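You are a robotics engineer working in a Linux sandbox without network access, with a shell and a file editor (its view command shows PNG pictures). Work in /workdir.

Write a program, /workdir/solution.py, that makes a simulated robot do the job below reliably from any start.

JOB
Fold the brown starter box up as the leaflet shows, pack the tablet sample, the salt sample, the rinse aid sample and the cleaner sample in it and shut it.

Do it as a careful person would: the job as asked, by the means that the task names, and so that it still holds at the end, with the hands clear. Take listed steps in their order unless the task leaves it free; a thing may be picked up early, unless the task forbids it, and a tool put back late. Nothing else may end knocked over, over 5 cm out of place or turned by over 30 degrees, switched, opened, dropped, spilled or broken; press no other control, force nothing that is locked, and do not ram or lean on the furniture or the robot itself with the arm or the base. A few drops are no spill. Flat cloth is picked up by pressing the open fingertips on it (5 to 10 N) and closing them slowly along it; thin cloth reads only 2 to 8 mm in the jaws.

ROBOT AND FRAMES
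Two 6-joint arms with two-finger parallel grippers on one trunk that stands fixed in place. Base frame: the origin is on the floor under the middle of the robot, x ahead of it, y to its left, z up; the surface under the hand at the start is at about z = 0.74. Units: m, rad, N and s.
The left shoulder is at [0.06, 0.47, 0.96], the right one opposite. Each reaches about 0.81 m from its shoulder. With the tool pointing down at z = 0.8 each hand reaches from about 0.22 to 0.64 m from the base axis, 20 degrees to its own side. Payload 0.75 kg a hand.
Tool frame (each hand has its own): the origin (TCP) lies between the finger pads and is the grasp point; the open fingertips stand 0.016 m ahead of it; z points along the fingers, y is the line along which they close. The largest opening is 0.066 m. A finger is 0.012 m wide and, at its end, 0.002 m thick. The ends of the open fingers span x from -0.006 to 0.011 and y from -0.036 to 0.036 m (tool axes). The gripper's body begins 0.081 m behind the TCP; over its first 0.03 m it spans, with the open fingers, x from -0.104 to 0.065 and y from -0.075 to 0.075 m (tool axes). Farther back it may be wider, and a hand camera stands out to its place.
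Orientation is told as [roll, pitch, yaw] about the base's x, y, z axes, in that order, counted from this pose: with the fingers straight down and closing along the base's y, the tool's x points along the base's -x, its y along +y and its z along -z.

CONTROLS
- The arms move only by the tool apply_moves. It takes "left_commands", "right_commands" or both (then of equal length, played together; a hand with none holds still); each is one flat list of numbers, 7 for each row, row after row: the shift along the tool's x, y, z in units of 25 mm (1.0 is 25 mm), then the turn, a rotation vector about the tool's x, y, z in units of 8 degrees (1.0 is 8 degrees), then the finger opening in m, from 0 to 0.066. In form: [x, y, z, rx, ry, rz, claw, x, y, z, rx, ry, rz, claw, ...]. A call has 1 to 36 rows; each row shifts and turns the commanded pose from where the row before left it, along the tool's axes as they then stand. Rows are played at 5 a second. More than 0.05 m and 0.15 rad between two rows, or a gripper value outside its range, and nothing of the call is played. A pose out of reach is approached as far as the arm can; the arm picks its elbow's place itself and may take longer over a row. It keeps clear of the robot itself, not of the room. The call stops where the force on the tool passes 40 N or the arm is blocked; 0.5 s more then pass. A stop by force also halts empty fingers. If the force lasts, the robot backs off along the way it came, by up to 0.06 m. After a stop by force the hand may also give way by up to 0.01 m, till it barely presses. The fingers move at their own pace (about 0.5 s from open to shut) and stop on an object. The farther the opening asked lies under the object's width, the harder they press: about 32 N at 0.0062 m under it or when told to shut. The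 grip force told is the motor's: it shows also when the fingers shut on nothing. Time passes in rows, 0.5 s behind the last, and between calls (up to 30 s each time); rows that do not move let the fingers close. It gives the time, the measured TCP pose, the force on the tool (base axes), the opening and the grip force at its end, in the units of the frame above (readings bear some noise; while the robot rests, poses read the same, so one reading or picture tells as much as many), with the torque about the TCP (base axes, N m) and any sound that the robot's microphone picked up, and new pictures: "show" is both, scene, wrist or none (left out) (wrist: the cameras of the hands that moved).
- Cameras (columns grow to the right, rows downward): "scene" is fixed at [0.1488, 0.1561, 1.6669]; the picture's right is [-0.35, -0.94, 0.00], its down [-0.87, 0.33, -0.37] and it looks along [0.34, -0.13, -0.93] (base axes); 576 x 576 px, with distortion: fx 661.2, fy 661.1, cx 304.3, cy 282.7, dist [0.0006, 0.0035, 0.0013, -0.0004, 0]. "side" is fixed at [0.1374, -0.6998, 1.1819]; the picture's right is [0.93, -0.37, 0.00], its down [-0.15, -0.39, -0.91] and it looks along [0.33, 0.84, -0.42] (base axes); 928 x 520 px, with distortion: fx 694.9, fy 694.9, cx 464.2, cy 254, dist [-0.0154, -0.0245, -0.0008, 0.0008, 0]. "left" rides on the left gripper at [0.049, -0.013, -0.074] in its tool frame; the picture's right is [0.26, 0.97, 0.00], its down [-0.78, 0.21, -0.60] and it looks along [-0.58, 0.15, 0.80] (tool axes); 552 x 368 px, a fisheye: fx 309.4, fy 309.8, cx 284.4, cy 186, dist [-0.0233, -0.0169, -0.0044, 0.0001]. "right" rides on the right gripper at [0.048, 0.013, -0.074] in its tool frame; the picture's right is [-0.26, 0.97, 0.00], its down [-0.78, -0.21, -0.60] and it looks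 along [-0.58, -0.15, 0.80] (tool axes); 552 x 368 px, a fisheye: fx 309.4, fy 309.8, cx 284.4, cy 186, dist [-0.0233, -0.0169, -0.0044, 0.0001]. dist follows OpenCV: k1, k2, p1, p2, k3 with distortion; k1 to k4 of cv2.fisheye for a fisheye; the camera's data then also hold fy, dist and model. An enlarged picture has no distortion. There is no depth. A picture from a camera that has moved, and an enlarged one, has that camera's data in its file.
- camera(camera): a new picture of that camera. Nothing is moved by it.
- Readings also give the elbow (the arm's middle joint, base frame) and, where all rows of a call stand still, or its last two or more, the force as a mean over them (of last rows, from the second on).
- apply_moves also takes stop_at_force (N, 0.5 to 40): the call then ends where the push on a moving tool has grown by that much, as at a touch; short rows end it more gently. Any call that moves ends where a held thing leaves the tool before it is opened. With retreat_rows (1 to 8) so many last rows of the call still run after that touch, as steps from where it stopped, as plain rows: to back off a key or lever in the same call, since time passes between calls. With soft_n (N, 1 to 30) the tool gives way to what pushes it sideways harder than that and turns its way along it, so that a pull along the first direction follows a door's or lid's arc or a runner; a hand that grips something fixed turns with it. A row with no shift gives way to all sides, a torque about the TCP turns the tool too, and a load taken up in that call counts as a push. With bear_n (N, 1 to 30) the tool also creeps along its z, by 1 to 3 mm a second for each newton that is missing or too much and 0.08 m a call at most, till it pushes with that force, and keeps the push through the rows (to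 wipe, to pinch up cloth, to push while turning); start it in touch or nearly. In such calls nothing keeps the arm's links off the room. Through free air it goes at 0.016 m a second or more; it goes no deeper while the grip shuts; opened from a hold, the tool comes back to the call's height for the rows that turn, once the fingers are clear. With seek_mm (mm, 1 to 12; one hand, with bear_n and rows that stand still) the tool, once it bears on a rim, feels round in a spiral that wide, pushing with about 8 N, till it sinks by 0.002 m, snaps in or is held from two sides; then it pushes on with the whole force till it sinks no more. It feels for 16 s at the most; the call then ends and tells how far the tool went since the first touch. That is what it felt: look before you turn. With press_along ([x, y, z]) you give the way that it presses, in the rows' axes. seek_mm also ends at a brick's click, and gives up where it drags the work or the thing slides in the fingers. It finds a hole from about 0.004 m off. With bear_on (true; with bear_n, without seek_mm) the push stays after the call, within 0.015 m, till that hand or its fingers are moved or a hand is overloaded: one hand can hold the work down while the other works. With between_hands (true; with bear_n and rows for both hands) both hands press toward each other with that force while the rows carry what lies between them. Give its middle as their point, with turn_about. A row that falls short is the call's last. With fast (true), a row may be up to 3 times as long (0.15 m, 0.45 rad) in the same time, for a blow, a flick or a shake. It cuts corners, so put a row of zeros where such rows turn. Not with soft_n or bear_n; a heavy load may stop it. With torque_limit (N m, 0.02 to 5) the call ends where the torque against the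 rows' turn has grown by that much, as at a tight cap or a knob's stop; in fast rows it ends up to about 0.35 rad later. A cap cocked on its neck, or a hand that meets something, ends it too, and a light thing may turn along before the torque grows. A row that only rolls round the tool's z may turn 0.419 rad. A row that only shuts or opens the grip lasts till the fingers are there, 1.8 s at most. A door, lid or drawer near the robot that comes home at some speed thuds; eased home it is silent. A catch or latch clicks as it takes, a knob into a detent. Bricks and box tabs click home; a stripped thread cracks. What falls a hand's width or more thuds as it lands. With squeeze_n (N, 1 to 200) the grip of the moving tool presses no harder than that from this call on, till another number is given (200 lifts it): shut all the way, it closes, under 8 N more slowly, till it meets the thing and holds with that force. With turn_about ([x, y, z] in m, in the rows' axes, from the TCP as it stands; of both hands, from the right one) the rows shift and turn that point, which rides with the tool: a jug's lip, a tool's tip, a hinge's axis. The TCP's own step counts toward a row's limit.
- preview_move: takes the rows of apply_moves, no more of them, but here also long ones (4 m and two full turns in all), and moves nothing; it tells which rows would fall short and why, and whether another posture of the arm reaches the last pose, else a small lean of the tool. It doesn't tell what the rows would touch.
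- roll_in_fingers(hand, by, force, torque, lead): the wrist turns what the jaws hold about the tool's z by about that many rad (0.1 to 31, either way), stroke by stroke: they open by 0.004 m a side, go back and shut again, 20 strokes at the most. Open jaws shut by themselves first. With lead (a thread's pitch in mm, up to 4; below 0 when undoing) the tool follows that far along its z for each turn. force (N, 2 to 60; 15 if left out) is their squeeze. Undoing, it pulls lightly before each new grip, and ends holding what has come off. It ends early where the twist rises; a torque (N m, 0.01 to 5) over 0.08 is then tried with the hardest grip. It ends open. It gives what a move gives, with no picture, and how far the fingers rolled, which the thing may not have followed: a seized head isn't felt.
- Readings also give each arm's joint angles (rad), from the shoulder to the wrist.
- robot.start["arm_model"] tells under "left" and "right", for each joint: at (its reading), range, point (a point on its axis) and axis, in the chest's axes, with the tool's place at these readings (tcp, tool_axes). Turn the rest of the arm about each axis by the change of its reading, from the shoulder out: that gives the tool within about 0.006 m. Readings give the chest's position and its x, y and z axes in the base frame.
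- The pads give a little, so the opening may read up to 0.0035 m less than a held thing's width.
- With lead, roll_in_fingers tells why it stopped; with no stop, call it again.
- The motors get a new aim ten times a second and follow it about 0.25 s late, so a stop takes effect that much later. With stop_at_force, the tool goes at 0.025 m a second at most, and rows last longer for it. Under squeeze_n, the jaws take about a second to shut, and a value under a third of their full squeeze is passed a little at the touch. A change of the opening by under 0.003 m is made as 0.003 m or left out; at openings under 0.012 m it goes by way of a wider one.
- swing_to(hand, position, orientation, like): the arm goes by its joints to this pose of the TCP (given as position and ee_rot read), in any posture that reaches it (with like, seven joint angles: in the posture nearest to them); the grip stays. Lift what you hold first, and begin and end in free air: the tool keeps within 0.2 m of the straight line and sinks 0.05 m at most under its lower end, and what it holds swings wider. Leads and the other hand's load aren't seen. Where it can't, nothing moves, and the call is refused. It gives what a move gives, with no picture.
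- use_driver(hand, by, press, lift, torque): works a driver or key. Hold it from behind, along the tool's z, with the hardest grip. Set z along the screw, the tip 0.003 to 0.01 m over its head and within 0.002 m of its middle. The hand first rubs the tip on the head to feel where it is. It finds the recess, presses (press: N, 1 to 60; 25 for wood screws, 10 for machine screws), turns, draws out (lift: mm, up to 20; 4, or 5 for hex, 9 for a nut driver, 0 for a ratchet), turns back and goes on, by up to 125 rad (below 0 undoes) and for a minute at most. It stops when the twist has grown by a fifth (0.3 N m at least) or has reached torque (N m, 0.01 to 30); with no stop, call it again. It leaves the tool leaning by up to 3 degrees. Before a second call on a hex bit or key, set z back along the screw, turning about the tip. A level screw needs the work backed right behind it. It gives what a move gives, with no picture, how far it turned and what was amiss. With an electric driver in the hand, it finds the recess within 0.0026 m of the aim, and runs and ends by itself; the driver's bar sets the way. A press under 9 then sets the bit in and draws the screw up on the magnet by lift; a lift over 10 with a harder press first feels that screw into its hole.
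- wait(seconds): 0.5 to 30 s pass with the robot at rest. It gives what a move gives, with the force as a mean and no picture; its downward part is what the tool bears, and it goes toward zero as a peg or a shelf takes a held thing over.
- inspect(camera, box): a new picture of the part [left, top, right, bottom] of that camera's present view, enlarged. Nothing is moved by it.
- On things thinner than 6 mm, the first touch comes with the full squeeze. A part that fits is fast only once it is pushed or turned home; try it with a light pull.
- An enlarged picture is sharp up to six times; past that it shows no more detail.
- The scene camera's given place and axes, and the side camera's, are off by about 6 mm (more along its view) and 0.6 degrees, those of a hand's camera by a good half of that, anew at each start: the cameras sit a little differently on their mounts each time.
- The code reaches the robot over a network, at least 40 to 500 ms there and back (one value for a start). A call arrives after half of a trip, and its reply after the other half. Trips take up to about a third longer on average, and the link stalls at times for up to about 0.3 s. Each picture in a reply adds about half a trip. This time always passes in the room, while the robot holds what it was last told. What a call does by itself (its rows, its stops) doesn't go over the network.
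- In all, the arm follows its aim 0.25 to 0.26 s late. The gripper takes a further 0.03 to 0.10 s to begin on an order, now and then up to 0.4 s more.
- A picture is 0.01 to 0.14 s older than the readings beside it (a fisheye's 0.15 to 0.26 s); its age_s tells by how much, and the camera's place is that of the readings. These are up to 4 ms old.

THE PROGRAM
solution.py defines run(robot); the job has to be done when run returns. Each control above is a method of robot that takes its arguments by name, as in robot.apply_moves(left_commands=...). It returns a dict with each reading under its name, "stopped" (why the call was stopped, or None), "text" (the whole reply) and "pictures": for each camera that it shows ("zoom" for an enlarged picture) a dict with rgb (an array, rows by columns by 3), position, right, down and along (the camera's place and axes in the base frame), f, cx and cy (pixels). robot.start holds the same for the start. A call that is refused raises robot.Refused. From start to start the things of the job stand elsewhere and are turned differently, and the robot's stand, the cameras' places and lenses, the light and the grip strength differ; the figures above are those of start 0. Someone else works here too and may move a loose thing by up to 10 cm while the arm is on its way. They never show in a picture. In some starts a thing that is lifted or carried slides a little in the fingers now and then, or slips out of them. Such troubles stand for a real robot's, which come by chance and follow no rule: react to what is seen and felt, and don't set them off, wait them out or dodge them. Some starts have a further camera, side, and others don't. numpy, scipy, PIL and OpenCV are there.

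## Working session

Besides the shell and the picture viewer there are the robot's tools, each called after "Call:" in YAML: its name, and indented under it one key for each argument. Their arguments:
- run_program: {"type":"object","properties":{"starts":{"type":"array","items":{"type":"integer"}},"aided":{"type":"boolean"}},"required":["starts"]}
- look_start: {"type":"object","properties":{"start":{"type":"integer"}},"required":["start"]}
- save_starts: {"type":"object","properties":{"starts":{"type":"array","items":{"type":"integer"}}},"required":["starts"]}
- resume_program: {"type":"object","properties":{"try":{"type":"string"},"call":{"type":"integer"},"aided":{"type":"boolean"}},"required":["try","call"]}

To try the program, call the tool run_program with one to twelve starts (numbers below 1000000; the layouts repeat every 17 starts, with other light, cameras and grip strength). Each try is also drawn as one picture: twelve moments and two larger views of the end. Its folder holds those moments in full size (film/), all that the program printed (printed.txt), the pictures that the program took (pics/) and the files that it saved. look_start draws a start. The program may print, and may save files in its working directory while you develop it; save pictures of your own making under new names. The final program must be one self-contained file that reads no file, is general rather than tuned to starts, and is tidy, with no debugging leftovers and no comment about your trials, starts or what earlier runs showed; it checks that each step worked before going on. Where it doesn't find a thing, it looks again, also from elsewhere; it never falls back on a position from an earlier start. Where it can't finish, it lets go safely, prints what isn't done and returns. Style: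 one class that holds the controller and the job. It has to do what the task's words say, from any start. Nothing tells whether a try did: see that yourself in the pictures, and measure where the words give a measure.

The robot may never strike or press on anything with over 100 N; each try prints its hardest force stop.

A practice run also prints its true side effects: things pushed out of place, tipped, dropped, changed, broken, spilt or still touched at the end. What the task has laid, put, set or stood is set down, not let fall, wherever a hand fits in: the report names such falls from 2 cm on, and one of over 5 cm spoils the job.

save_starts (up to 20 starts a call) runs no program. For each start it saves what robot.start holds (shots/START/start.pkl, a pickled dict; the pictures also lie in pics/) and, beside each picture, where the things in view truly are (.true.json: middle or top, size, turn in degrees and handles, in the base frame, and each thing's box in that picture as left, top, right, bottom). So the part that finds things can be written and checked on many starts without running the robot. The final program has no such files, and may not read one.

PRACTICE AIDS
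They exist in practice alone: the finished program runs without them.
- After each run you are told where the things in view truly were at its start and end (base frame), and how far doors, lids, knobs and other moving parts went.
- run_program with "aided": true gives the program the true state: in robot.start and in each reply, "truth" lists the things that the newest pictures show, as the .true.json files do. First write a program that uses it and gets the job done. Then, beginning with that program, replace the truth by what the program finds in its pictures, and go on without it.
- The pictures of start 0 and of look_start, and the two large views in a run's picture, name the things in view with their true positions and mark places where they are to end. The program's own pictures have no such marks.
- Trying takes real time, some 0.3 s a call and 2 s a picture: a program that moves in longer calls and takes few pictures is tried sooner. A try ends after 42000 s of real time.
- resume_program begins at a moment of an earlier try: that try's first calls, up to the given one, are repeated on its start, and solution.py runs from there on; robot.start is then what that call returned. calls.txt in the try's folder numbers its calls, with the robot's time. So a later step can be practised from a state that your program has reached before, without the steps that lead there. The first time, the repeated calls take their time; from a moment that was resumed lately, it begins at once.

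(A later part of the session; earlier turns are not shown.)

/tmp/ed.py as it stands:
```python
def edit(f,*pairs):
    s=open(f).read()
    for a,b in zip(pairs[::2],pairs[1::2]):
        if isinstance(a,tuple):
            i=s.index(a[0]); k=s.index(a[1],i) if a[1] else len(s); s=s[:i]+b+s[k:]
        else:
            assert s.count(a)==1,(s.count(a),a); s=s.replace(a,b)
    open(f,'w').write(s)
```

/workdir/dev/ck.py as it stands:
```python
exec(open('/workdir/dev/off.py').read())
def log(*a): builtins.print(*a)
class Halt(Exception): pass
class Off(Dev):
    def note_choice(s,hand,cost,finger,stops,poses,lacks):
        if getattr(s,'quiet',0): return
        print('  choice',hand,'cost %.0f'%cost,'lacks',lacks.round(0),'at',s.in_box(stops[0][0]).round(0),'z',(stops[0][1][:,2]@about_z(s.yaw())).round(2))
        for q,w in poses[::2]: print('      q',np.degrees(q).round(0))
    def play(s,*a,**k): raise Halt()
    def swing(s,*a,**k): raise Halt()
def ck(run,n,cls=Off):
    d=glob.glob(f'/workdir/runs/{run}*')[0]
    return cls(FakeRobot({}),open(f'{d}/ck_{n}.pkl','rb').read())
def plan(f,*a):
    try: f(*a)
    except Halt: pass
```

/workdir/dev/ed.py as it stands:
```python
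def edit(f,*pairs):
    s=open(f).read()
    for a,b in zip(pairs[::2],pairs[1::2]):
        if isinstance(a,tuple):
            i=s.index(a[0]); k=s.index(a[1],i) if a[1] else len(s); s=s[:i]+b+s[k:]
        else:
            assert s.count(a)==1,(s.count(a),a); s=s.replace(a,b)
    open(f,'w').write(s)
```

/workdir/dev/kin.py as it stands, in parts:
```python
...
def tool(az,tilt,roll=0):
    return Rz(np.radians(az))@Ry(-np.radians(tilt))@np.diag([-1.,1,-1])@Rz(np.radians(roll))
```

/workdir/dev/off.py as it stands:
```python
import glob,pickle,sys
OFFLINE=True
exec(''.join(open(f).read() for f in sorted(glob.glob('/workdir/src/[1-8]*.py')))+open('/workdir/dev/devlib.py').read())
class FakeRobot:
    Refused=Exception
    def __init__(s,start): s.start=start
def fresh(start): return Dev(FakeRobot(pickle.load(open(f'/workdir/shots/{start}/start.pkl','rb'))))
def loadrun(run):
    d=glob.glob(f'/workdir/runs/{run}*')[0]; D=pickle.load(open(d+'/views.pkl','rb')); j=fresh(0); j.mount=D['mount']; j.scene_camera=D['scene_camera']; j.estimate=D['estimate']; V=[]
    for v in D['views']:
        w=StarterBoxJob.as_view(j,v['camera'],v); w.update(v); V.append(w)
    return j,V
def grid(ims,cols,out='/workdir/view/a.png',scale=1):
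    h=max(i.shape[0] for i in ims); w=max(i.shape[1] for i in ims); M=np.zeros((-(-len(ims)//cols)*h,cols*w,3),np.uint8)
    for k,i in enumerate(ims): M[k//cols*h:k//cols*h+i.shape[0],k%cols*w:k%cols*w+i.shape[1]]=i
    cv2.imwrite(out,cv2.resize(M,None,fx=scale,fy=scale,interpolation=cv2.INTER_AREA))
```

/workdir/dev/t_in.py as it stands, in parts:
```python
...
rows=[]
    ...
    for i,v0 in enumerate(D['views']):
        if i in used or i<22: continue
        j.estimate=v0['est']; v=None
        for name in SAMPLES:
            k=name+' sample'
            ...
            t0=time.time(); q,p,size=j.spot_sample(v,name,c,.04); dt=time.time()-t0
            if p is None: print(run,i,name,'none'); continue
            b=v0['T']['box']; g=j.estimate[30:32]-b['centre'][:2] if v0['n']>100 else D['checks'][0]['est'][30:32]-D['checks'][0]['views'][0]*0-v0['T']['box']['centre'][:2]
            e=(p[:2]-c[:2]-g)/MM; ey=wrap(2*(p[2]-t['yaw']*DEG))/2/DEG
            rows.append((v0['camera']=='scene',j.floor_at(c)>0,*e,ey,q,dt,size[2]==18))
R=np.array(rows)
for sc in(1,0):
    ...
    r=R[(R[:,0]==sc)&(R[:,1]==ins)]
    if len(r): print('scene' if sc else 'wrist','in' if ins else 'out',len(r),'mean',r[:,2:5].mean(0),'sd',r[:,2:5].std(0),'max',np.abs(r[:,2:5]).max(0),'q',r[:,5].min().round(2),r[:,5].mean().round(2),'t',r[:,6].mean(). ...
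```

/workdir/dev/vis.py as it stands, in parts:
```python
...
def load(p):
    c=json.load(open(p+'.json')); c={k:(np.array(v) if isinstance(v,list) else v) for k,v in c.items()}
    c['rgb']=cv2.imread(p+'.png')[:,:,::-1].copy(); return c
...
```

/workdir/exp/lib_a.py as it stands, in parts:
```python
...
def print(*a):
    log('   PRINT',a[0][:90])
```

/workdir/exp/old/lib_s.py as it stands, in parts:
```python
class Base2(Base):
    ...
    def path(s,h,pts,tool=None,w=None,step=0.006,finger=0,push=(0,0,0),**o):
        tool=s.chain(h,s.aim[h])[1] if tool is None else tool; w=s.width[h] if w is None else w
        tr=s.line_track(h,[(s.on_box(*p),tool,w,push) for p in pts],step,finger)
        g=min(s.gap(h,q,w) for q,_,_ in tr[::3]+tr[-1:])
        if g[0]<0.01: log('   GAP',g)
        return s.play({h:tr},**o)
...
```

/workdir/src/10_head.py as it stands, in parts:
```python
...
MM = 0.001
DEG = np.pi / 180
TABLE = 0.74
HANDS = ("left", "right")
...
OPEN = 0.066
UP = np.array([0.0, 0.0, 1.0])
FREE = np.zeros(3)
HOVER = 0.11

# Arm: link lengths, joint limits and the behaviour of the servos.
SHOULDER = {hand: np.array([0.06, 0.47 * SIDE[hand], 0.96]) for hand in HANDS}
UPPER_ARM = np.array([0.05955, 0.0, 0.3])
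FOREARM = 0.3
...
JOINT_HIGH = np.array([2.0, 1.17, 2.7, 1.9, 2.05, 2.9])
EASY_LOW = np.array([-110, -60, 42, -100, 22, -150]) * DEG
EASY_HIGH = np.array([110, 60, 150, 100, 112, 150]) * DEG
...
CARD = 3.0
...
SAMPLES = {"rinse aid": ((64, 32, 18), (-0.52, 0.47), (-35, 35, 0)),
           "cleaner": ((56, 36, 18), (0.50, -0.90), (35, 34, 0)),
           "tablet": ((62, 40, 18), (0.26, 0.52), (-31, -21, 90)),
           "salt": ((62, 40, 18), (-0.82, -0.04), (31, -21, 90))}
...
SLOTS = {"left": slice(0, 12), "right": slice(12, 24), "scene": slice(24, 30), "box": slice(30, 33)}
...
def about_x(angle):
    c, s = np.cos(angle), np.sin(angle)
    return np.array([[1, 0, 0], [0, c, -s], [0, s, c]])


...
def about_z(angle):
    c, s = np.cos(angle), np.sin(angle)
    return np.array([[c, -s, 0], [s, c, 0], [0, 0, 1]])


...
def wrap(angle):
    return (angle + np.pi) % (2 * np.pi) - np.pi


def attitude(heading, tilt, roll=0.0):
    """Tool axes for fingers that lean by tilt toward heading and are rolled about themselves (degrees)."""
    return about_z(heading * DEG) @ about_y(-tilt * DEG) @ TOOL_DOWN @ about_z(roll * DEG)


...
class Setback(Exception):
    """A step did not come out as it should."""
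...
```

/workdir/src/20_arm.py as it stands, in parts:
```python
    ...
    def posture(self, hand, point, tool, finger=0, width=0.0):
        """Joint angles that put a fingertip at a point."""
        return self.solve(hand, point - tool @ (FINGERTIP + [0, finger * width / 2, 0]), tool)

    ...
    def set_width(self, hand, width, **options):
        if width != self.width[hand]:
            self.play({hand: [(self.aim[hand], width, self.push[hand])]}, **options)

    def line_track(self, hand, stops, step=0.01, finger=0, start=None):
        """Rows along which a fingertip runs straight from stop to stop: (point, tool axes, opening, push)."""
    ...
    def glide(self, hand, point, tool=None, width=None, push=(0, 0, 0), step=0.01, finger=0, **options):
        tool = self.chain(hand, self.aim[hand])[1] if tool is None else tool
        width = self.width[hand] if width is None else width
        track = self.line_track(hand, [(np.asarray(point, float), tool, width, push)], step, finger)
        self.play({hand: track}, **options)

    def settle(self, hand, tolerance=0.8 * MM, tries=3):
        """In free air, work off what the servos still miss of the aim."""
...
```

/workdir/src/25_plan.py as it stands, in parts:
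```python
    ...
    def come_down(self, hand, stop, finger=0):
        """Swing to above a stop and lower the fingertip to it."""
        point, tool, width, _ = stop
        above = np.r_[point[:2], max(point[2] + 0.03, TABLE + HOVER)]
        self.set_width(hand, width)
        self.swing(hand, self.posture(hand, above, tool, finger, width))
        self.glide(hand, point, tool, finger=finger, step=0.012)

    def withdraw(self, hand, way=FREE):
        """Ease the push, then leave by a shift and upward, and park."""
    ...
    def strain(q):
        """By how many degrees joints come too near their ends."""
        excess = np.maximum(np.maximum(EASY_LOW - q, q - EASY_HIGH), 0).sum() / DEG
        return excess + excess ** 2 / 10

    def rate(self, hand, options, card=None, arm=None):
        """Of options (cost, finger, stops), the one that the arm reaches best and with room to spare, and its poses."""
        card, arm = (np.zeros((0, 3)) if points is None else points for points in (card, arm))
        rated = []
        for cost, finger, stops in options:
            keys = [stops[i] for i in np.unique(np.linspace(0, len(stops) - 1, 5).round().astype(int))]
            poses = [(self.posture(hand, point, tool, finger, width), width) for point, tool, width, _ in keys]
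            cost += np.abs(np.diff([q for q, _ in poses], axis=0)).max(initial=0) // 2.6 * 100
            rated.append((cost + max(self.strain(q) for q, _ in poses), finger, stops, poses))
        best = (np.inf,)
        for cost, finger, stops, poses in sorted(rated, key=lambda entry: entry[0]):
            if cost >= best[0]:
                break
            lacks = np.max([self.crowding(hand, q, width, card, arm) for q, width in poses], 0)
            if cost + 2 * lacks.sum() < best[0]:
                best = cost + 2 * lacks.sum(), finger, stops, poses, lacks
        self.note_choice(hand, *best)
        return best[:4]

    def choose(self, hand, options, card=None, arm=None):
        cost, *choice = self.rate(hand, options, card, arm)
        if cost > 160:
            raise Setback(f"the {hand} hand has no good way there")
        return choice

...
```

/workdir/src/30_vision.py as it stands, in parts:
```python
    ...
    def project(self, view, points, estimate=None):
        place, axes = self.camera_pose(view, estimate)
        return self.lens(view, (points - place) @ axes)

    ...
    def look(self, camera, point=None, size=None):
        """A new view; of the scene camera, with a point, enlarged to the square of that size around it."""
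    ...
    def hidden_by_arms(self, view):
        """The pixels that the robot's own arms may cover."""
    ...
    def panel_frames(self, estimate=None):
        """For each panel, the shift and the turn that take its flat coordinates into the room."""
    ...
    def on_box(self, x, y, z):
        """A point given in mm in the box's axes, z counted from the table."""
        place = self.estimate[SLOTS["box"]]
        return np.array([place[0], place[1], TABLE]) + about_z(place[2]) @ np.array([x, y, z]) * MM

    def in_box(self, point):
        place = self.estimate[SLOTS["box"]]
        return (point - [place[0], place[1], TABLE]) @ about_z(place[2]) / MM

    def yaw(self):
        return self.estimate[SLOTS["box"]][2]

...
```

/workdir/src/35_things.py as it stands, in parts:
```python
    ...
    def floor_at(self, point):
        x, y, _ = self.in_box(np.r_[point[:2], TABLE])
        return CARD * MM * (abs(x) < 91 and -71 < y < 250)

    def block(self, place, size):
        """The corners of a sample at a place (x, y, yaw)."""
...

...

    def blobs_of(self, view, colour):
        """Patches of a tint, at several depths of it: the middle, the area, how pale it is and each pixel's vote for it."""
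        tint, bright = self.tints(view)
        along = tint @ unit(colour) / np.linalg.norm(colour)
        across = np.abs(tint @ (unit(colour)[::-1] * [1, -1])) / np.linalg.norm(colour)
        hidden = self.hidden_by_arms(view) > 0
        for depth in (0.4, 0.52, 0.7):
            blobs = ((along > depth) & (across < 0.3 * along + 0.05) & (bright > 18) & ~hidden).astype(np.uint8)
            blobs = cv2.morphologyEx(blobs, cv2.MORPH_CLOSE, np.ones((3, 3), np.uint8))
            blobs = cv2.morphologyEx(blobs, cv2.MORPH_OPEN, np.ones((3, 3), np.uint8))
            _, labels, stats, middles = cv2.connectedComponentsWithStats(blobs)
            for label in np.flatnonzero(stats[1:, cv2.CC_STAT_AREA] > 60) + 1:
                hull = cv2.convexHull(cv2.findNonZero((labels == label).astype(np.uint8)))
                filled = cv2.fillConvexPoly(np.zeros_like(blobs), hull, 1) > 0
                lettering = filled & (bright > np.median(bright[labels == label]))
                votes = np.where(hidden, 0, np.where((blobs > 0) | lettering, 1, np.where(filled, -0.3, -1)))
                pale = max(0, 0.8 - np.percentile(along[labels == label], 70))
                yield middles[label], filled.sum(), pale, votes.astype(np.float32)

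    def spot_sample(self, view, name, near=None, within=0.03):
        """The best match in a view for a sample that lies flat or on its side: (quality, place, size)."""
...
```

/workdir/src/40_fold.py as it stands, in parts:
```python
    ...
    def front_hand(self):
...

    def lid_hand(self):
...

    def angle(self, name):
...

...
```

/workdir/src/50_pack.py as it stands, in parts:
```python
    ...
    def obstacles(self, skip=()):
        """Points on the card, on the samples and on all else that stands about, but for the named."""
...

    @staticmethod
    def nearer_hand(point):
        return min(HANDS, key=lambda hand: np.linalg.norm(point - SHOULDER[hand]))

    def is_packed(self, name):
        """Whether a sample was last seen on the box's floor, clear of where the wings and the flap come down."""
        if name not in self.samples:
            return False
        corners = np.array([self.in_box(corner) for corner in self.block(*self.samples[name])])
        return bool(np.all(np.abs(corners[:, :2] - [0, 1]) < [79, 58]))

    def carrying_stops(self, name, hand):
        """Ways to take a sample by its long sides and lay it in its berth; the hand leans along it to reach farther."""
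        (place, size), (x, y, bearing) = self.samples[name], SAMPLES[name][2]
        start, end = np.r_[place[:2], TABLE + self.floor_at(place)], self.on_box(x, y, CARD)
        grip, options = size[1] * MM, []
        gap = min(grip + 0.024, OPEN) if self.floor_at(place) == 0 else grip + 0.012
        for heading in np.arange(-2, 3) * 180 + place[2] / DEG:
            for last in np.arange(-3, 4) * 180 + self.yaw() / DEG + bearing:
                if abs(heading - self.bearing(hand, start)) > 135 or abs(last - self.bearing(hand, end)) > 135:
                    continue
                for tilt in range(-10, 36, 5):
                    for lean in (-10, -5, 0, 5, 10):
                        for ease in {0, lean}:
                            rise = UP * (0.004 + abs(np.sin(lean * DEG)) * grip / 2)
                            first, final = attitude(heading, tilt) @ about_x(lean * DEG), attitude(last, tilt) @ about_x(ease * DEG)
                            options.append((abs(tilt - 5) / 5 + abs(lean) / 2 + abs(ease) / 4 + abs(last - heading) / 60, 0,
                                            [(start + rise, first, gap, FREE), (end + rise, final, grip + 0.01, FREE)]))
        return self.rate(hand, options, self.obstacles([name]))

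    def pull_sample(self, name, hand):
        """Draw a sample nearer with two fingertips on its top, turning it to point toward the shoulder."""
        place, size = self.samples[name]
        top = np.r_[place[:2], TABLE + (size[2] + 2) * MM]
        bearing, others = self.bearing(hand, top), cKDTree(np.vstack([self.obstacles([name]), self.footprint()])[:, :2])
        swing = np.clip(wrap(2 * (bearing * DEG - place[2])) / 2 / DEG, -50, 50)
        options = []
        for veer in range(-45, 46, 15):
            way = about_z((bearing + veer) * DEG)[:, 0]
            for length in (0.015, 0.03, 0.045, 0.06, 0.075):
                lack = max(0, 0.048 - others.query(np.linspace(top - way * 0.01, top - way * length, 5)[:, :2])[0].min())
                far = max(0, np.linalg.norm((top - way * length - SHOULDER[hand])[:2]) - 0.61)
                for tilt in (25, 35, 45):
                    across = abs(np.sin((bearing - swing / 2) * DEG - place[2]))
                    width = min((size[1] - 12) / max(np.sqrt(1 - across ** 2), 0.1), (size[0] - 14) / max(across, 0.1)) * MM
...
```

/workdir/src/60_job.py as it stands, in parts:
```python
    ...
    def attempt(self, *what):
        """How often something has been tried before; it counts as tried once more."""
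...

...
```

```bash
cd /workdir; export OMP_NUM_THREADS=1 OPENBLAS_NUM_THREADS=1; python3 - <<'E'
import sys; sys.path.insert(0,'dev')
from ed import edit
edit('dev/t_in.py',"print(run,i,name,'none'); continue","continue","'mean',r[:,2:5].mean(0),'sd',r[:,2:5].std(0),'max',np.abs(r[:,2:5]).max(0)","'med',np.median(r[:,2:5],0),'p90',np.percentile(np.abs(r[:,2:5]),90,axis=0),'p97',np.percentile(np.abs(r[:,2:5]),97,axis=0)","        j.estimate=v0['est']; v=None","        j.estimate=v0['est']; v=None\n        if j.angle('back')>10: continue")
edit('src/35_things.py','''    def blobs_of(self, view, colour):''','''    def hidden_by_card(self, view):
        """The pixels where card stands higher than the samples."""
        mask = np.zeros(view["brown"].shape, np.uint8)
        for name, (shift, axes) in self.panel_frames().items():
            points = shift + self.grids[name] @ axes.T
            points = points[points[:, 2] > TABLE + 0.02]
            if len(points) > 2:
                cv2.fillConvexPoly(mask, cv2.convexHull(np.clip(self.project(view, points), -4000, 4000).astype(np.int32)), 1)
        return mask > 0

    def blobs_of(self, view, colour):''',
'''        hidden = self.hidden_by_arms(view) > 0
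''','''        hidden, walls = self.hidden_by_arms(view) > 0, self.hidden_by_card(view)
''',
'''np.where(filled, -0.3, -1)))''','''np.where(filled, -0.3, -1 * ~walls)))''')
E
python3 dev/t_in.py 110_start1 110_start2 110_start3 110_start6 110_start8 110_start11 110_start13 110_start14 110_start5 110_start15
```

```text
scene out 57 med [-1.74 -0.49  0.13] p90 [8.03 4.55 1.16] p97 [30.66 77.98  1.58] q 0.79 0.97 t 0.13 flat 1.0
scene in 48 med [-0.32 -0.52  0.01] p90 [1.36 1.68 1.35] p97 [2.01 2.12 1.9 ] q 0.41 0.91 t 0.2 flat 1.0
wrist out 30 med [-0.23 -0.06 -0.3 ] p90 [1.89 3.29 1.15] p97 [4.86 4.27 1.31] q 0.94 0.97 t 0.1 flat 1.0
wrist in 10 med [-0.03 -2.18 -0.36] p90 [1.68 3.51 2.05] p97 [1.78 3.51 3.47] q 0.57 0.83 t 0.25 flat 1.0
```

```bash
cd /workdir; export OMP_NUM_THREADS=1 OPENBLAS_NUM_THREADS=1; python3 - <<'E'
import sys; sys.path.insert(0,'dev')
from ed import edit
edit('dev/t_in.py',"            rows.append(","""            if q<.8:
                print(run,i,name,v0['camera'],round(q,2),e.round(1)); im=np.ascontiguousarray(v['rgb'][:,:,::-1]).copy(); px=j.project(v,j.block(p,size))
                for a in px: cv2.circle(im,tuple(a.astype(int)),1,(255,255,255),-1)
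                c=px.mean(0).astype(int); ims.append(im[max(0,c[1]-110):c[1]+110,max(0,c[0]-110):c[0]+110])
            rows.append(""","rows=[]","rows=[]; ims=[]","R=np.array(rows)","R=np.array(rows); grid(ims,5)")
E
python3 dev/t_in.py 110_start1 110_start2 110_start3 110_start6 110_start8 110_start11 110_start13 110_start14 110_start5 110_start15 | head -20
```

```text
110_start3 141 tablet left 0.57 [ 1.7 -3.3]
110_start8 138 tablet left 0.68 [-0.1 -1.5]
110_start14 137 tablet left 0.67 [-0.  -3.5]
110_start15 24 cleaner scene 0.79 [36.1  9.6]
110_start15 123 rinse aid scene 0.41 [0.1 2. ]
scene out 58 med [-1.7  -0.46  0.14] p90 [7.49 4.52 1.22] p97 [30.42 77.3   1.72] q 0.41 0.96 t 0.12 flat 1.0
scene in 47 med [-0.33 -0.53  0.  ] p90 [1.38 1.53 1.29] p97 [2.03 2.03 1.66] q 0.86 0.92 t 0.21 flat 1.0
wrist out 33 med [-0.15 -0.18 -0.29] p90 [1.74 3.47 1.27] p97 [4.72 4.26 1.91] q 0.57 0.94 t 0.12 flat 1.0
wrist in 7 med [-0.06 -1.9  -0.68] p90 [1.22 3.25 1.18] p97 [1.64 3.44 1.41] q 0.85 0.91 t 0.2 flat 1.0
```

View /workdir/view/a.png

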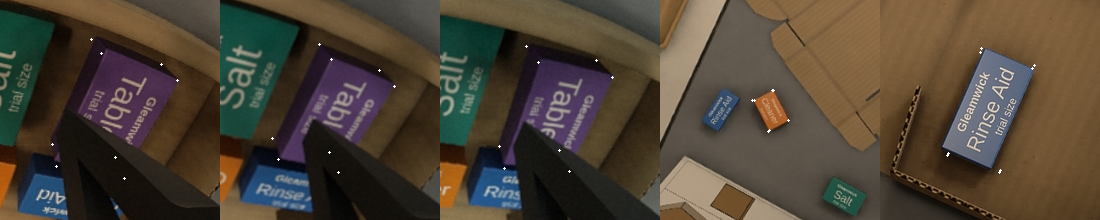

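```bash
cd /workdir; cp -r src exp/old/src_110; python3 - <<'E'
import sys; sys.path.insert(0,'dev')
from ed import edit
edit('src/50_pack.py',('    def is_packed(self, name):',None),'''    def is_packed(self, name):
        """Whether a sample was last seen on the box's floor, clear of where the wings and the flap come down.

        It has to lie in its own berth too, unless it has been laid there in vain for some times."""
        if name not in self.samples:
            return False
        corners = np.array([self.in_box(corner) for corner in self.block(*self.samples[name])])
        astray = np.linalg.norm(corners.mean(0)[:2] - SAMPLES[name][2][:2]) > 9 and self.tries["pack", name] < 4
        return bool(np.all(np.abs(corners[:, :2] - [0, 1]) < [80, 59.5])) and not astray

    def carrying_stops(self, name, hand, place, berth):
        """Ways to take a sample by its long sides and lay it on the card; the hand leans along it to reach farther."""
        start, end = np.r_[place[:2], TABLE + self.floor_at(place)], self.on_box(*berth[:2], CARD)
        grip, options = self.samples[name][1][1] * MM, []
        gap = grip + 0.012 if self.in_tray(start) else min(grip + 0.024, OPEN)
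        for heading in np.arange(-2, 3) * 180 + place[2] / DEG:
            for last in np.arange(-3, 4) * 180 + self.yaw() / DEG + berth[2]:
                if abs(heading - self.bearing(hand, start)) > 135 or abs(last - self.bearing(hand, end)) > 135:
                    continue
                for tilt in range(-10, 36, 5):
                    for lean in (-10, -5, 0, 5, 10):
                        for ease in {0, lean}:
                            rise = UP * (0.004 + abs(np.sin(lean * DEG)) * grip / 2)
                            first, final = attitude(heading, tilt) @ about_x(lean * DEG), attitude(last, tilt) @ about_x(ease * DEG)
                            options.append((abs(tilt - 5) / 5 + abs(lean) / 2 + abs(ease) / 4 + abs(last - heading) / 60, 0,
                                            [(start + rise, first, gap, FREE), (end + rise, final, grip + 0.01, FREE)]))
        cost, _, stops, _ = self.rate(hand, options, self.obstacles([name]))
        return cost, hand, stops

    def in_tray(self, point):
        return bool(np.all(np.abs(self.in_box(point)[:2]) < [91, 71]))

    def plan_carry(self, name):
        """The best way for a sample to its berth. If one hand can't go all the way, the other takes it over on the open lid."""
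        place, berth = self.samples[name][0], SAMPLES[name][2]
        plans = [self.carrying_stops(name, hand, place, berth) for hand in HANDS]
        if min(plan[0] for plan in plans) > EASY_COST and self.floor_at(place) == 0:
            for y in (150, 180):
                cost, hand, stops = self.carrying_stops(name, self.lid_hand(), place, (0, y, 90))
                onward = self.carrying_stops(name, self.front_hand(), np.r_[stops[1][0][:2], self.yaw() + np.pi / 2], berth)
                plans.append((max(cost, onward[0]), hand, stops))
        return min(plans, key=lambda plan: plan[0])

    def pulling_stops(self, name, hand):
        """Ways to draw a sample nearer with two fingertips on its top, turning it to point toward the shoulder."""
        place, size = self.samples[name]
        top, axes = np.r_[place[:2], TABLE + (size[2] + 2) * MM], about_z(place[2])
        bearing, others = self.bearing(hand, top), cKDTree(np.vstack([self.obstacles([name]), self.footprint()])[:, :2])
        swing = np.clip(wrap(2 * (bearing * DEG - place[2])) / 2 / DEG, -50, 50)
        room = (np.array(size[:2]) / 2 - [7, 6]) * MM
        nearest = -np.sign(about_z(bearing * DEG)[:, 0] @ axes)[:2] * room
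        options = []
        for veer in range(-75, 76, 15):
            way = about_z((bearing + veer) * DEG)[:, 0]
            for length in (0.015, 0.03, 0.045, 0.06, 0.075):
                path = np.linspace(top - way * 0.01, top - way * length, 5)[:, :2]
                lack = max(0, 0.048 - others.query(path)[0].min())
                far = max(0, np.linalg.norm(path[-1] - SHOULDER[hand][:2]) - 0.61)
                # A sample that is almost out of reach is touched near its corner, and follows like a trailer.
                for offset, turned in ((0, swing), (0.5, 0), (0.9, 0)):
                    jaws = np.abs(about_z((bearing - turned / 2) * DEG)[:, 1] @ axes)[:2]
                    width = 2 * (room * (1 - offset) / np.maximum(jaws, 0.1)).min()
                    touch = top + axes[:, :2] @ nearest * offset
                    options += [(lack * 3000 + far * 300 + tilt / 10 + offset * 20, 0,
                                 [(touch - way * length * share, attitude(bearing + turned * (share - 0.5), tilt), width, FREE)
                                  for share in (0, 1)]) for tilt in (25, 35, 42, 48)]
        cost, _, stops, _ = self.rate(hand, options, self.obstacles([name]))
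        return cost, hand, stops

    def confirm_sample(self, hand, name):
        """Look from close by whether a sample still lies where it was seen, and tell by how much it is off."""
        self.settle(hand, 1.5 * MM)
        self.reply = self.robot.wait(seconds=0.5)
        place = self.samples[name][0]
        quality, seen, _ = self.spot_sample(self.look(hand), name, place)
        self.note_seen(name, quality, seen)
        if quality < 0.55 or np.linalg.norm(seen[:2] - place[:2]) > 0.015 or abs(wrap(2 * (seen[2] - place[2]))) > 24 * DEG:
            raise Setback(f"the {name} sample is no longer where it was")
        return np.r_[seen[:2] - place[:2], 0]

    def pull_sample(self, name):
        cost, hand, stops = min((self.pulling_stops(name, hand) for hand in HANDS), key=lambda plan: plan[0])
        if cost > WORST_COST:
            raise Setback(f"the {name} sample is out of reach")
        (point, tool, width, _), (goal, turned, _, _) = stops
        self.come_down(hand, (point + UP * 0.01 - tool[:, 2] * 0.025, tool, OPEN, FREE))
        shift = self.confirm_sample(hand, name)
        self.glide(hand, point + shift + UP * 0.01, width=width)
        self.settle(hand, 1.5 * MM)
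        self.play({hand: self.line_track(hand, [(point + shift + UP * 0.002, tool, width, FREE), (point + shift, tool, width, -UP * 3),
                                                (goal + shift, turned, width, -UP * 3)], 0.003)})
        self.withdraw(hand)

    def footprint(self):
        return np.vstack([shift + self.grids[name] @ axes.T for name, (shift, axes) in self.panel_frames().items()])

    def holds(self, hand, size):
        return -5 * MM < self.reply[hand + "_width"] - size[1] * MM < 6 * MM

    def pack(self, name):
        """Lay a sample in its berth, or bring it within better reach."""
        cost, hand, ((point, tool, gap, _), (end, final, loose, _)) = self.plan_carry(name)
        place, size = self.samples[name]
        if cost > EASY_COST + 8 * max(0, self.tries["pull", name] - 1) and self.floor_at(place) == 0:
            self.attempt("pull", name)
            return self.pull_sample(name)
        self.attempt("pack", name)
        if cost > WORST_COST:
            raise Setback(f"there is no room to take the {name} sample")
        self.come_down(hand, (point + UP * 0.012 - tool[:, 2] * 0.035, tool, gap, FREE))
        # What the hand's camera sees otherwise than the scene's holds for the berth too, if that is close by.
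        shift = self.confirm_sample(hand, name)
        point, end = point + shift, end + shift * (np.linalg.norm(end - point) < 0.03)
        self.play({hand: self.line_track(hand, [(point + UP * 0.02, tool, gap, FREE), (point, tool, gap, FREE)], 0.006)})
        self.settle(hand, 1.5 * MM, 2)
        self.set_width(hand, 0.0, squeeze_n=7)
        self.reply = self.robot.wait(seconds=0.5)
        if not self.holds(hand, size):
            raise Setback(f"the {name} sample was missed")
        inside = np.clip(self.in_box(point)[:2], (-140, -120), (140, 290))
        outside = self.on_box(*inside, 0) * [1, 1, 0] + UP * point[2]
        way = [(point + UP * 0.026, tool), (outside + UP * 0.026, tool), (outside + UP * 0.054, tool), (end + UP * 0.051, final)]
        self.play({hand: self.line_track(hand, [(spot, axes, 0.0, FREE) for spot, axes in way], 0.012)}, True)
        self.glide(hand, end + UP * 0.025, step=0.008, carrying=True)
        self.settle(hand, 2 * MM, 2)
        self.play({hand: self.line_track(hand, [(end + UP * 0.003, final, 0.0, FREE), (end, final, 0.0, -UP * 1.5)], 0.004)})
        self.set_width(hand, loose)
        self.samples[name] = np.r_[end[:2], np.arctan2(final[1, 1], final[0, 1]) + np.pi / 2], size
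        self.withdraw(hand, -final[:, 2] * 0.02)

    def note_seen(self, name, quality, seen):
        pass
''')
edit('src/25_plan.py','if cost > 160:','if cost > WORST_COST:')
edit('src/10_head.py','''HOVER = 0.11
''','''HOVER = 0.11

# A move's cost grows by one for each degree of strain in a joint and by two for each mm of room that it lacks.
EASY_COST, WORST_COST = 22, 160
''')
E
cat > dev/t_pk.py <<'E'
exec(open('/workdir/dev/ck.py').read())
import time
j=ck('110_start5',28); j.quiet=1
print({k:(v[0]*[1e3,1e3,57]).round() for k,v in j.samples.items()},j.estimate[30:33])
def show(j,name):
    t=time.time(); c,h,st=j.plan_carry(name); print(name,'carry %.0f'%c,h,'to',j.in_box(st[1][0]).round(),'t%.1f'%(time.time()-t),end=' ')
    if c>22:
        t=time.time(); c,h,st=min((j.pulling_stops(name,h) for h in HANDS),key=lambda p:p[0]); p=j.samples[name][0]
        print('pull %.0f'%c,h,'off',((st[0][0][:2]-p[:2])*1e3).round(),'by',((st[1][0]-st[0][0])[:2]*1e3).round(),'w%.0f'%(st[0][2]*1e3),'q',np.degrees(j.posture(h,st[0][0],st[0][1])).round(),'t%.1f'%(time.time()-t),end='')
    print()
for n in SAMPLES: show(j,n)
j.samples['tablet']=(np.array([.58,.17,-.5]),j.samples['tablet'][1]); show(j,'tablet')
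j=ck('110_start15',30); j.quiet=1
print({k:(v[0]*[1e3,1e3,57]).round() for k,v in j.samples.items()},j.estimate[30:33])
for n in list(SAMPLES)[1:]: show(j,n)
for p in([.64,0,0],[.64,0,1.57],[.66,0,.8],[.65,.0,-.8]):
    j.samples['cleaner']=(np.array(p),j.samples['cleaner'][1]); show(j,'cleaner')
E
OMP_NUM_THREADS=1 python3 dev/t_pk.py
```

```text
{'tablet': array([612., 154., 130.]), 'salt': array([572.,  37.,  27.]), 'rinse aid': array([ 361., -102.,    0.]), 'cleaner': array([ 427., -100.,    1.])} [ 0.4  -0.13  0.03]
rinse aid carry 2 right to [-35.  35.   7.] t0.1 
cleaner carry 0 right to [35. 34.  7.] t0.1 
tablet carry 4 left to [ -0. 150.   7.] t0.2 
salt carry 83 right to [ 31. -21.  10.] t0.2 pull 4 left off [0. 0.] by [-25.  71.] w38 q [-46.  59.  55.  28.  38. -48.] t0.2
tablet carry 2 left to [ -0. 150.   7.] t0.2 
{'tablet': array([621., 220.,   5.]), 'salt': array([668., 130.,  85.]), 'rinse aid': array([426.,  62.,  -1.]), 'cleaner': array([634.,  18.,  52.])} [0.39 0.1  3.15]
cleaner carry 293 right to [  0. 150.   7.] t0.2 pull 48 left off [ 2. 12.] by [-36.  48.] w21 q [-37.  67.  43.  -1.  28.   2.] t0.2
tablet carry 3 left to [-31. -21.   7.] t0.2 
salt carry 292 right to [  0. 150.   7.] t0.1 pull 17 left off [0. 0.] by [-58.  15.] w37 q [-23.  63.  50. -37.  35.  56.] t0.2
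cleaner carry 293 right to [  0. 150.   7.] t0.2 pull 60 left off [-19.  11.] by [-21.  56.] w3 q [-39.  67.  42.   0.  29.  -1.] t0.2
cleaner carry 292 right to [  0. 150.   7.] t0.3 pull 60 right off [-11. -19.] by [-27. -70.] w4 q [38. 67. 42.  1. 29. -2.] t0.2
cleaner carry 293 right to [  0. 150.   7.] t0.3 pull 79 right off [-21.  -6.] by [-60.   7.] w2 q [39. 69. 41. -2. 22.  2.] t0.2
cleaner carry 293 right to [  0. 150.   7.] t0.3 pull 71 left off [-12.   3.] by [-16.  42.] w12 q [-39.  70.  40.   1.  22.  -1.] t0.2
```

```bash
cd /workdir; python3 - <<'E'
import pickle,numpy as np
s=pickle.load(open('shots/15/start.pkl','rb'))
m=s['arm_model']['left']
J=m['joints'] if 'joints' in m else m
for j in (J if isinstance(J,list) else [J]): print(j['range'],np.degrees(j['range']).round(1))
E
grep -n "TEXT" runs/110_start15/log.txt | tail -3; grep -c "at its end" runs/110_*/log.txt; grep -h "at its end" runs/1[01]*/log.txt | sed 's/.*TEXT call [0-9]*//' | cut -c1-120 | sed 's/[0-9][0-9]* mm//; s/row [0-9]*//' | sort | uniq -c | sort -rn | head -8
```

```text
[[-3.05433, 3.05433], [-1.81514, 1.22173], [0.0, 0.0], [0.03491, 3.10669], [-3.05433, 3.05433], [-1.8326, 2.19911], [-3.05433, 3.05433]] [[-175.  175.]
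 [-104.   70.]
 [   0.    0.]
 [   2.  178.]
 [-175.  175.]
 [-105.  126.]
 [-175.  175.]]
67:   TEXT call 1087 left hand out of reach, : row 3 (row 3: joint 2 at its end (1 is at the shoulder); short by 0.004 m and 0.0 rad)
69:   TEXT call 1094 left hand out of reach, : row 7 (row 7: joint 2 at its end (1 is at the shoulder); short by 0.012 m and 0.0 rad)
70:   TEXT call 1095 left hand out of reach, : row 1 (row 1: joint 2 at its end (1 is at the shoulder); short by 0.006 m and 0.0 rad)
runs/110_start1/log.txt:0
runs/110_start11/log.txt:0
runs/110_start13/log.txt:0
runs/110_start14/log.txt:0
runs/110_start15/log.txt:26
runs/110_start2/log.txt:0
runs/110_start3/log.txt:0
runs/110_start5/log.txt:0
runs/110_start6/log.txt:0
runs/110_start8/log.txt:0
      9  left hand out of reach, :  (row 7: joint 2 at its end (1 is at the shoulder); short by 0.012 m and 0.0 rad)
      5  left hand out of reach, :  (row 2: joint 2 at its end (1 is at the shoulder); short by 0.004 m and 0.0 rad)
      4  left hand out of reach, :  (row 7: joint 2 at its end (1 is at the shoulder); short by 0.011 m and 0.0 rad)
      4  left hand out of reach, :  (row 3: joint 2 at its end (1 is at the shoulder); short by 0.004 m and 0.0 rad)
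      2  left hand out of reach, :  (row 4: joint 2 at its end (1 is at the shoulder); short by 0.004 m and 0.0 rad)
      1  left hand out of reach, :  (row 3: joint 2 at its end (1 is at the shoulder); short by 0.003 m and 0.0 rad)
      1  left hand out of reach, :  (row 1: joint 2 at its end (1 is at the shoulder); short by 0.006 m and 0.0 rad)
```

```bash
cd /workdir; python3 - <<'E'
import sys; sys.path.insert(0,'dev')
from ed import edit
edit('src/25_plan.py',('    @staticmethod\n    def strain(q):','    def rate('),'''    def strain(self, hand, q):
        """By how many degrees joints come too near their ends. The shoulder's stop limits the reach, and counts most."""
        excess = np.maximum(np.maximum(EASY_LOW - q, q - EASY_HIGH), 0).sum() / DEG
        return excess + excess ** 2 / 10 + 20 * max(0, q[1] - self.estimate[SLOTS[hand]][1] - JOINT_HIGH[1]) / DEG

''','max(self.strain(q) for','max(self.strain(hand, q) for')
edit('src/50_pack.py',
'''                lack = max(0, 0.048 - others.query(path)[0].min())
''','''                room = others.query(path)[0].min()
                lack = max(0, 0.048 - room) + 0.1 * (room < min(0.038, others.query(top[:2])[0]))
''',
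'''        room = (np.array(size[:2]) / 2 - [7, 6]) * MM
        nearest = -np.sign(about_z(bearing * DEG)[:, 0] @ axes)[:2] * room
''','''        face = (np.array(size[:2]) / 2 - [7, 6]) * MM
        nearest = -np.sign(about_z(bearing * DEG)[:, 0] @ axes)[:2] * face
''','(room * (1 - offset)','(face * (1 - offset)',
('                    options += [(lack * 3000','        cost, _, stops, _ = self.rate(hand, options, self.obstacles([name]))\n        return cost, hand, stops\n\n    def confirm'),
'''                    for tilt in (25, 35, 42, 48):
                        first, final = (attitude(bearing + turned * share, tilt) for share in (-0.5, 0.5))
                        options.append((lack * 3000 + far * 300 + tilt / 10 + offset * 20, 0,
                                        [(touch + UP * 0.01 - first[:, 2] * 0.025, first, OPEN, FREE),
                                         (touch, first, width, FREE), (touch - way * length, final, width, FREE)]))
''',
'''        (point, tool, width, _), (goal, turned, _, _) = stops
        self.come_down(hand, (point + UP * 0.01 - tool[:, 2] * 0.025, tool, OPEN, FREE))
''','''        hover, (point, tool, width, _), (goal, turned, _, _) = stops
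        self.come_down(hand, hover)
''',
'''    def pulling_stops(self''','''    def lies_awkwardly(self, name):
        """Whether a sample on the table is hard for both hands to take, wherever it is to go."""
        place = self.samples[name][0]
        here = (*self.in_box(np.r_[place[:2], TABLE])[:2], (place[2] - self.yaw()) / DEG)
        return self.floor_at(place) == 0 and all(self.carrying_stops(name, hand, place, here)[0] > 8 for hand in HANDS)

    def pulling_stops(self''',
('        place, size = self.samples[name]\n        if cost > EASY_COST + 8','        self.attempt("pack"'),
'''        size = self.samples[name][1]
        if cost > EASY_COST and self.lies_awkwardly(name) and self.attempt("pull", name) < 6:
            return self.pull_sample(name)
''')
edit('dev/t_pk.py',"p=j.samples[name][0]","p=j.samples[name][0]; st=st[1:]; print('awk',j.lies_awkwardly(name),end=' ')")
E
OMP_NUM_THREADS=1 python3 dev/t_pk.py
```

```text
{'tablet': array([612., 154., 130.]), 'salt': array([572.,  37.,  27.]), 'rinse aid': array([ 361., -102.,    0.]), 'cleaner': array([ 427., -100.,    1.])} [ 0.4  -0.13  0.03]
rinse aid carry 2 right to [-35.  35.   7.] t0.1 
cleaner carry 0 right to [35. 34.  7.] t0.1 
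tablet carry 4 left to [ -0. 150.   7.] t0.2 
salt carry 175 right to [ 31. -21.  10.] t0.2 awk True pull 4 left off [0. 0.] by [-25.  71.] w38 q [-46.  59.  55.  28.  38. -48.] t0.3
tablet carry 2 left to [ -0. 150.   7.] t0.2 
{'tablet': array([621., 220.,   5.]), 'salt': array([668., 130.,  85.]), 'rinse aid': array([426.,  62.,  -1.]), 'cleaner': array([634.,  18.,  52.])} [0.39 0.1  3.15]
cleaner carry 520 right to [  0. 150.   7.] t0.2 awk True pull 48 left off [ 2. 12.] by [-36.  48.] w21 q [-37.  67.  43.  -1.  28.   2.] t0.3
tablet carry 3 left to [-31. -21.   7.] t0.1 
salt carry 520 right to [  0. 150.   7.] t0.1 awk True pull 17 left off [0. 0.] by [-58.  15.] w37 q [-23.  63.  50. -37.  35.  56.] t0.3
cleaner carry 521 right to [  0. 150.   7.] t0.2 awk True pull 60 left off [-19.  11.] by [-21.  56.] w3 q [-39.  67.  42.   0.  29.  -1.] t0.3
cleaner carry 519 right to [  0. 150.   7.] t0.3 awk True pull 60 right off [-11. -19.] by [-27. -70.] w4 q [38. 67. 42.  1. 29. -2.] t0.3
cleaner carry 520 right to [  0. 150.   7.] t0.2 awk True pull 107 right off [-21.  -6.] by [-45. -60.] w2 q [39. 69. 41. -2. 22.  2.] t0.3
cleaner carry 520 right to [  0. 150.   7.] t0.3 awk True pull 79 left off [-21.   6.] by [-11.  28.] w2 q [-39.  67.  46.   2.  19.  -2.] t0.3
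```

```bash
cd /workdir; grep -h "shut_lid" runs/110_*/log.txt | cut -c1-260; grep -h "raise_back" runs/110_*/log.txt | cut -c1-200; grep -h " a0\.\| a1\." runs/110_*/log.txt | wc -l; grep -h -A1 "body" runs/110_*/log.txt | grep -v "TEXT\|^--" | cut -c1-170; grep -h "fold_ear rear" runs/110_*/log.txt | cut -c1-120 | head -20
```

```text
38 c1225 t2457 shut_lid | held back90 lid62 top back90 flap66 lid62 rear-90 rear+90 top back90 flap66 lid62 rear-90 rear+90 held back87 lid92 => back85 lid107 flap86 rear+89 rear-89 wing-92 @387,59,180 d[-1, 6, 0] a0.70/0.73 ERR lid+15
37 c1261 t2381 shut_lid | held back90 lid62 top back90 flap51 lid62 rear-90 rear+90 top back90 flap51 lid62 rear-90 rear+90 held back87 lid92 => back87 lid92 flap86 rear+89 wing+92 rear-89 wing-92   a0.68/0.73 
35 c1163 t2398 shut_lid | held back91 lid62 top back90 flap63 lid62 rear-90 rear+90 top back90 flap63 lid62 rear-90 rear+90 held back87 lid92 => back86 lid93 flap86 rear+89 rear-89 wing-92 @389,56,-179 d[0, 6, 0] a0.69/0.71 
38 c1168 t2182 shut_lid | held back91 lid61 top top83 inner96 back90 flap62 lid62 rear-90 rear+90 top lid26 back49 rear+86 rear-86 top86 held lid32 back48 => back49 lid30 flap86 rear+87 rear-88 wing-93 @399,136,180 d[6, 83, 0] a0.81/0.68 
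39 c1225 t2297 shut_lid | held back90 lid61 top top86 back90 flap63 inner93 lid61 rear+90 top back90 flap63 lid61 rear+90 top86 wing-103 inner93 held back87 lid92 => back87 lid91   a0.68/0.71 
34 c1137 t2011 shut_lid | held back90 lid59 top back90 flap58 lid59 rear-90 top flap58 back90 lid59 rear-90 rear+90 held back87 lid93 => back87 lid91 flap86 rear+89 wing+94 rear-89 wing-92 @374,73,-179 d[0, 6, 0] a0.70/0.72 
35 c1117 t1857 shut_lid | held back90 lid62 top back90 lid62 rear-90 rear+90 top back90 lid62 rear-90 rear+90 held back87 lid92 => back87 lid91 flap86 rear+89 wing+94 rear-89 wing-92 @385,62,-178 d[0, 7, 0] a0.67/0.71 
35 c1149 t1895 shut_lid | held back90 lid61 top back90 lid61 rear-90 rear+90 top back90 lid61 rear-90 rear+90 held back88 lid91 => back87 lid107 flap86 rear+89 rear-89 wing-92 @388,57,-179 d[0, 6, 0] a0.68/0.75 ERR lid+16
36 c1162 t2027 shut_lid | held back90 lid61 top back90 lid62 rear-90 rear+90 top back90 lid62 rear-90 rear+90 held back88 lid92 => back87 lid94 flap86 rear+89 rear-89 wing-92 @391,57,179 d[0, 4, 1] a0.67/0.71 
37 c1172 t2335 raise_back | l22 held lid3 held lid6 => back29   a0.70/0.79 
35 c1161 t2174 raise_back | l26 held lid22 held lid28 => back17 lid17 rear+75   a0.68/0.82 
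36 c1203 t2260 raise_back | l26 held lid19 held lid19 => back23 rear+78    
34 c1107 t2271 raise_back | l21[0, 0, 1, 0] held back72 lid2 held back50 lid6 => back29 flap58    
37 c1112 t2062 raise_back | l19 held back70 lid7 held back48 lid8 => back28 lid4 flap59   a0.70/0.79 
33 c1082 t1897 raise_back | l22 held lid4 back73 held lid8 => back31   a0.71/0.82 
34 c1061 t1748 raise_back | l22 held  held lid6 => back31    
34 c1090 t1783 raise_back | l23[0, 0, 2, 0] held back74 held back50 lid6 => back30   a0.71/0.84 
35 c1105 t1911 raise_back | l25 held lid9 held lid10 => back27 lid8    
15
   STOP call 450 stopped in row 2 (right hand): the held thing left the tool; the commanded 
15 c498 t1054 fold_ear rear+ | r22[0, 6, 0, 0] held rear+140 side+74 ear+74 => rear+82    ERR  [0, 0, -1]
 2 c138 t225 pry | top side+4 side-41 front3 back12 => side-13 @376,-116,-1 d[-2, 5, -1]  
12 c445 t781 fold_ear ear- | r27[0, 11, 0, 0] held ear-135 side-85 rear--39 => side-82 ear-75    
12 c414 t825 fold_ear rear- | held rear-141 side-62 ear-77 => side-71 rear-82    
15 c499 t1014 fold_ear rear+ | r39 held rear+140 side+57 ear+74 => side+75 rear+80    
10 c381 t722 fold_ear rear- | held rear-141 side-63 ear-77 => side-72 rear-81    
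13 c472 t912 fold_ear rear+ | r44[0, 15, 0, 0] held rear+127 side+89 ear+73 => side+90 rear+73 @378,-22,-176 d[-24, 8, 4
12 c411 t854 fold_ear rear- | held rear-142 side-62 ear-78 => rear-83    
15 c498 t1054 fold_ear rear+ | r22[0, 6, 0, 0] held rear+140 side+74 ear+74 => rear+82    ERR  [0, 0, -1]
13 c402 t752 fold_ear rear- | held rear-139 side-61 ear-76 => rear-80    
16 c489 t937 fold_ear rear+ | r29[0, 5, 0, 0] held rear+142 side+72 ear+73 => side+74 rear+82    
12 c417 t808 fold_ear rear- | held rear-142 side-71 ear-77 => rear-82    
15 c505 t996 fold_ear rear+ | held rear+136 side+81 ear+80 => rear+79    
10 c383 t665 fold_ear rear- | held rear-140 side-63 ear-77 => rear-81    
13 c470 t839 fold_ear rear+ | held rear+140 side+75 ear+74 => side+83 rear+82    
10 c375 t617 fold_ear rear- | held rear-142 side-61 ear-76 => side-70 rear-81    
13 c452 t754 fold_ear rear+ |  =>     
14 c485 t820 fold_ear rear+ | held rear+138 side+64 ear+76 => side+62 rear+80    
10 c386 t672 fold_ear rear+ | held rear+125 side+83 ear+76 => side+84 rear+72 @388,-119,17 d[32, -18, 17]  
13 c479 t851 fold_ear rear- | l22 held rear-139 side-59 ear-74 => side-76 rear-78    
12 c404 t670 fold_ear rear- | held rear-141 side-62 ear-77 => rear-82    
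15 c495 t836 fold_ear rear+ | r16 held rear+141 side+77 ear+80 => side+80 rear+82    
11 c393 t684 fold_ear rear- | held rear-141 side-62 ear-77 => rear-82    
```

```bash
cd /workdir; cat > dev/t_ear.py <<'E'
exec(open('/workdir/dev/ck.py').read())
class O(Off):
    def note_choice(s,hand,cost,finger,stops,poses,lacks): s.res.append('%s%.0f%s'%(hand[0],cost,lacks.round().astype(int).tolist()))
    def bring(s,*a): return False
for run,n,name in(('110_start3',12,'rear+'),('110_start11',14,'rear+'),('110_start14',15,'rear+'),('110_start5',11,'ear-'),('110_start1',14,'rear+'),('110_start3',11,'ear+'),('110_start5',12,'rear-')):
    j=ck(run,n,O); print(run,name,(j.estimate[30:33]*[1e3,1e3,57]).round(),'ear %.0f side %.0f'%(j.angle(name),j.angle('side'+name[-1])))
    for x in(j.estimate[30],.41,.42,.43):
        j.estimate[30]=x; j.res=[]; j.tries.clear(); plan(j.turn_ear,name,x); print('   %.3f'%x,j.res)
E
OMP_NUM_THREADS=1 python3 dev/t_ear.py
```

```text
110_start3 rear+ [ 401.  -29. -179.] ear -13 side 70
   0.401 ['r8[0, 0, 0, 0]', 'l3[0, 0, 0, 0]']
   0.410 ['r7[0, 0, 0, 0]', 'l2[0, 0, 0, 0]']
   0.420 ['r5[0, 0, 0, 0]', 'l2[0, 0, 0, 0]']
   0.430 ['r4[0, 0, 0, 0]', 'l2[0, 0, 0, 0]']
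110_start11 rear+ [ 400.  -33. -179.] ear 73 side 91
   0.400 ['r2[0, 0, 0, 0]', 'l10[0, 0, 0, 1]']
   0.410 ['r2[0, 0, 0, 0]', 'l10[0, 0, 0, 0]']
   0.420 ['r2[0, 0, 0, 0]', 'l7[0, 0, 0, 0]']
   0.430 ['r1[0, 0, 0, 0]', 'l11[0, 0, 1, 0]']
110_start14 rear+ [ 402.   10. -179.] ear -32 side 80
   0.402 ['r29[0, 5, 0, 0]', 'l7[0, 0, 0, 0]']
   0.410 ['r16[0, 0, 0, 0]', 'l3[0, 0, 0, 0]']
   0.420 ['r8[0, 0, 0, 0]', 'l2[0, 0, 0, 0]']
   0.430 ['r7[0, 0, 0, 0]', 'l2[0, 0, 0, 0]']
110_start5 ear- [ 398. -102.    2.] ear -39 side 91
   0.398 ['r27[0, 11, 0, 0]', 'l4[0, 0, 0, 0]']
   0.410 ['r3[0, 0, 0, 0]', 'l3[0, 0, 0, 0]']
   0.420 ['r2[0, 0, 0, 0]', 'l5[0, 0, 0, 0]']
   0.430 ['r2[0, 0, 0, 0]', 'l5[0, 0, 0, 0]']
110_start1 rear+ [ 402.   10. -179.] ear -31 side 91
   0.402 ['r24[0, 3, 0, 0]', 'l6[0, 0, 0, 0]']
   0.410 ['r16[0, 0, 0, 0]', 'l2[0, 0, 0, 0]']
   0.420 ['r7[0, 0, 0, 0]', 'l2[0, 0, 0, 0]']
   0.430 ['r6[0, 0, 0, 0]', 'l2[0, 0, 0, 0]']
110_start3 ear+ [ 400.  -29. -178.] ear -13 side 86
   0.400 ['l9[0, 0, 0, 0]', 'r3[0, 0, 0, 0]']
   0.410 ['l9[0, 0, 0, 0]', 'r2[0, 0, 0, 0]']
   0.420 ['l8[0, 0, 0, 0]', 'r2[0, 0, 0, 0]']
   0.430 ['l7[0, 0, 0, 0]', 'r6[0, 0, 0, 0]']
110_start5 rear- [ 397. -102.    2.] ear -39 side 82
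   0.397 ['l22[0, 0, 0, 0]', 'r4[0, 0, 0, 0]']
   0.410 ['l28[0, 0, 0, 0]', 'r4[0, 0, 0, 0]']
   0.420 ['l33[0, 0, 0, 0]', 'r4[0, 0, 0, 0]']
   0.430 ['l20[0, 0, 0, 0]', 'r4[0, 0, 0, 0]']
```

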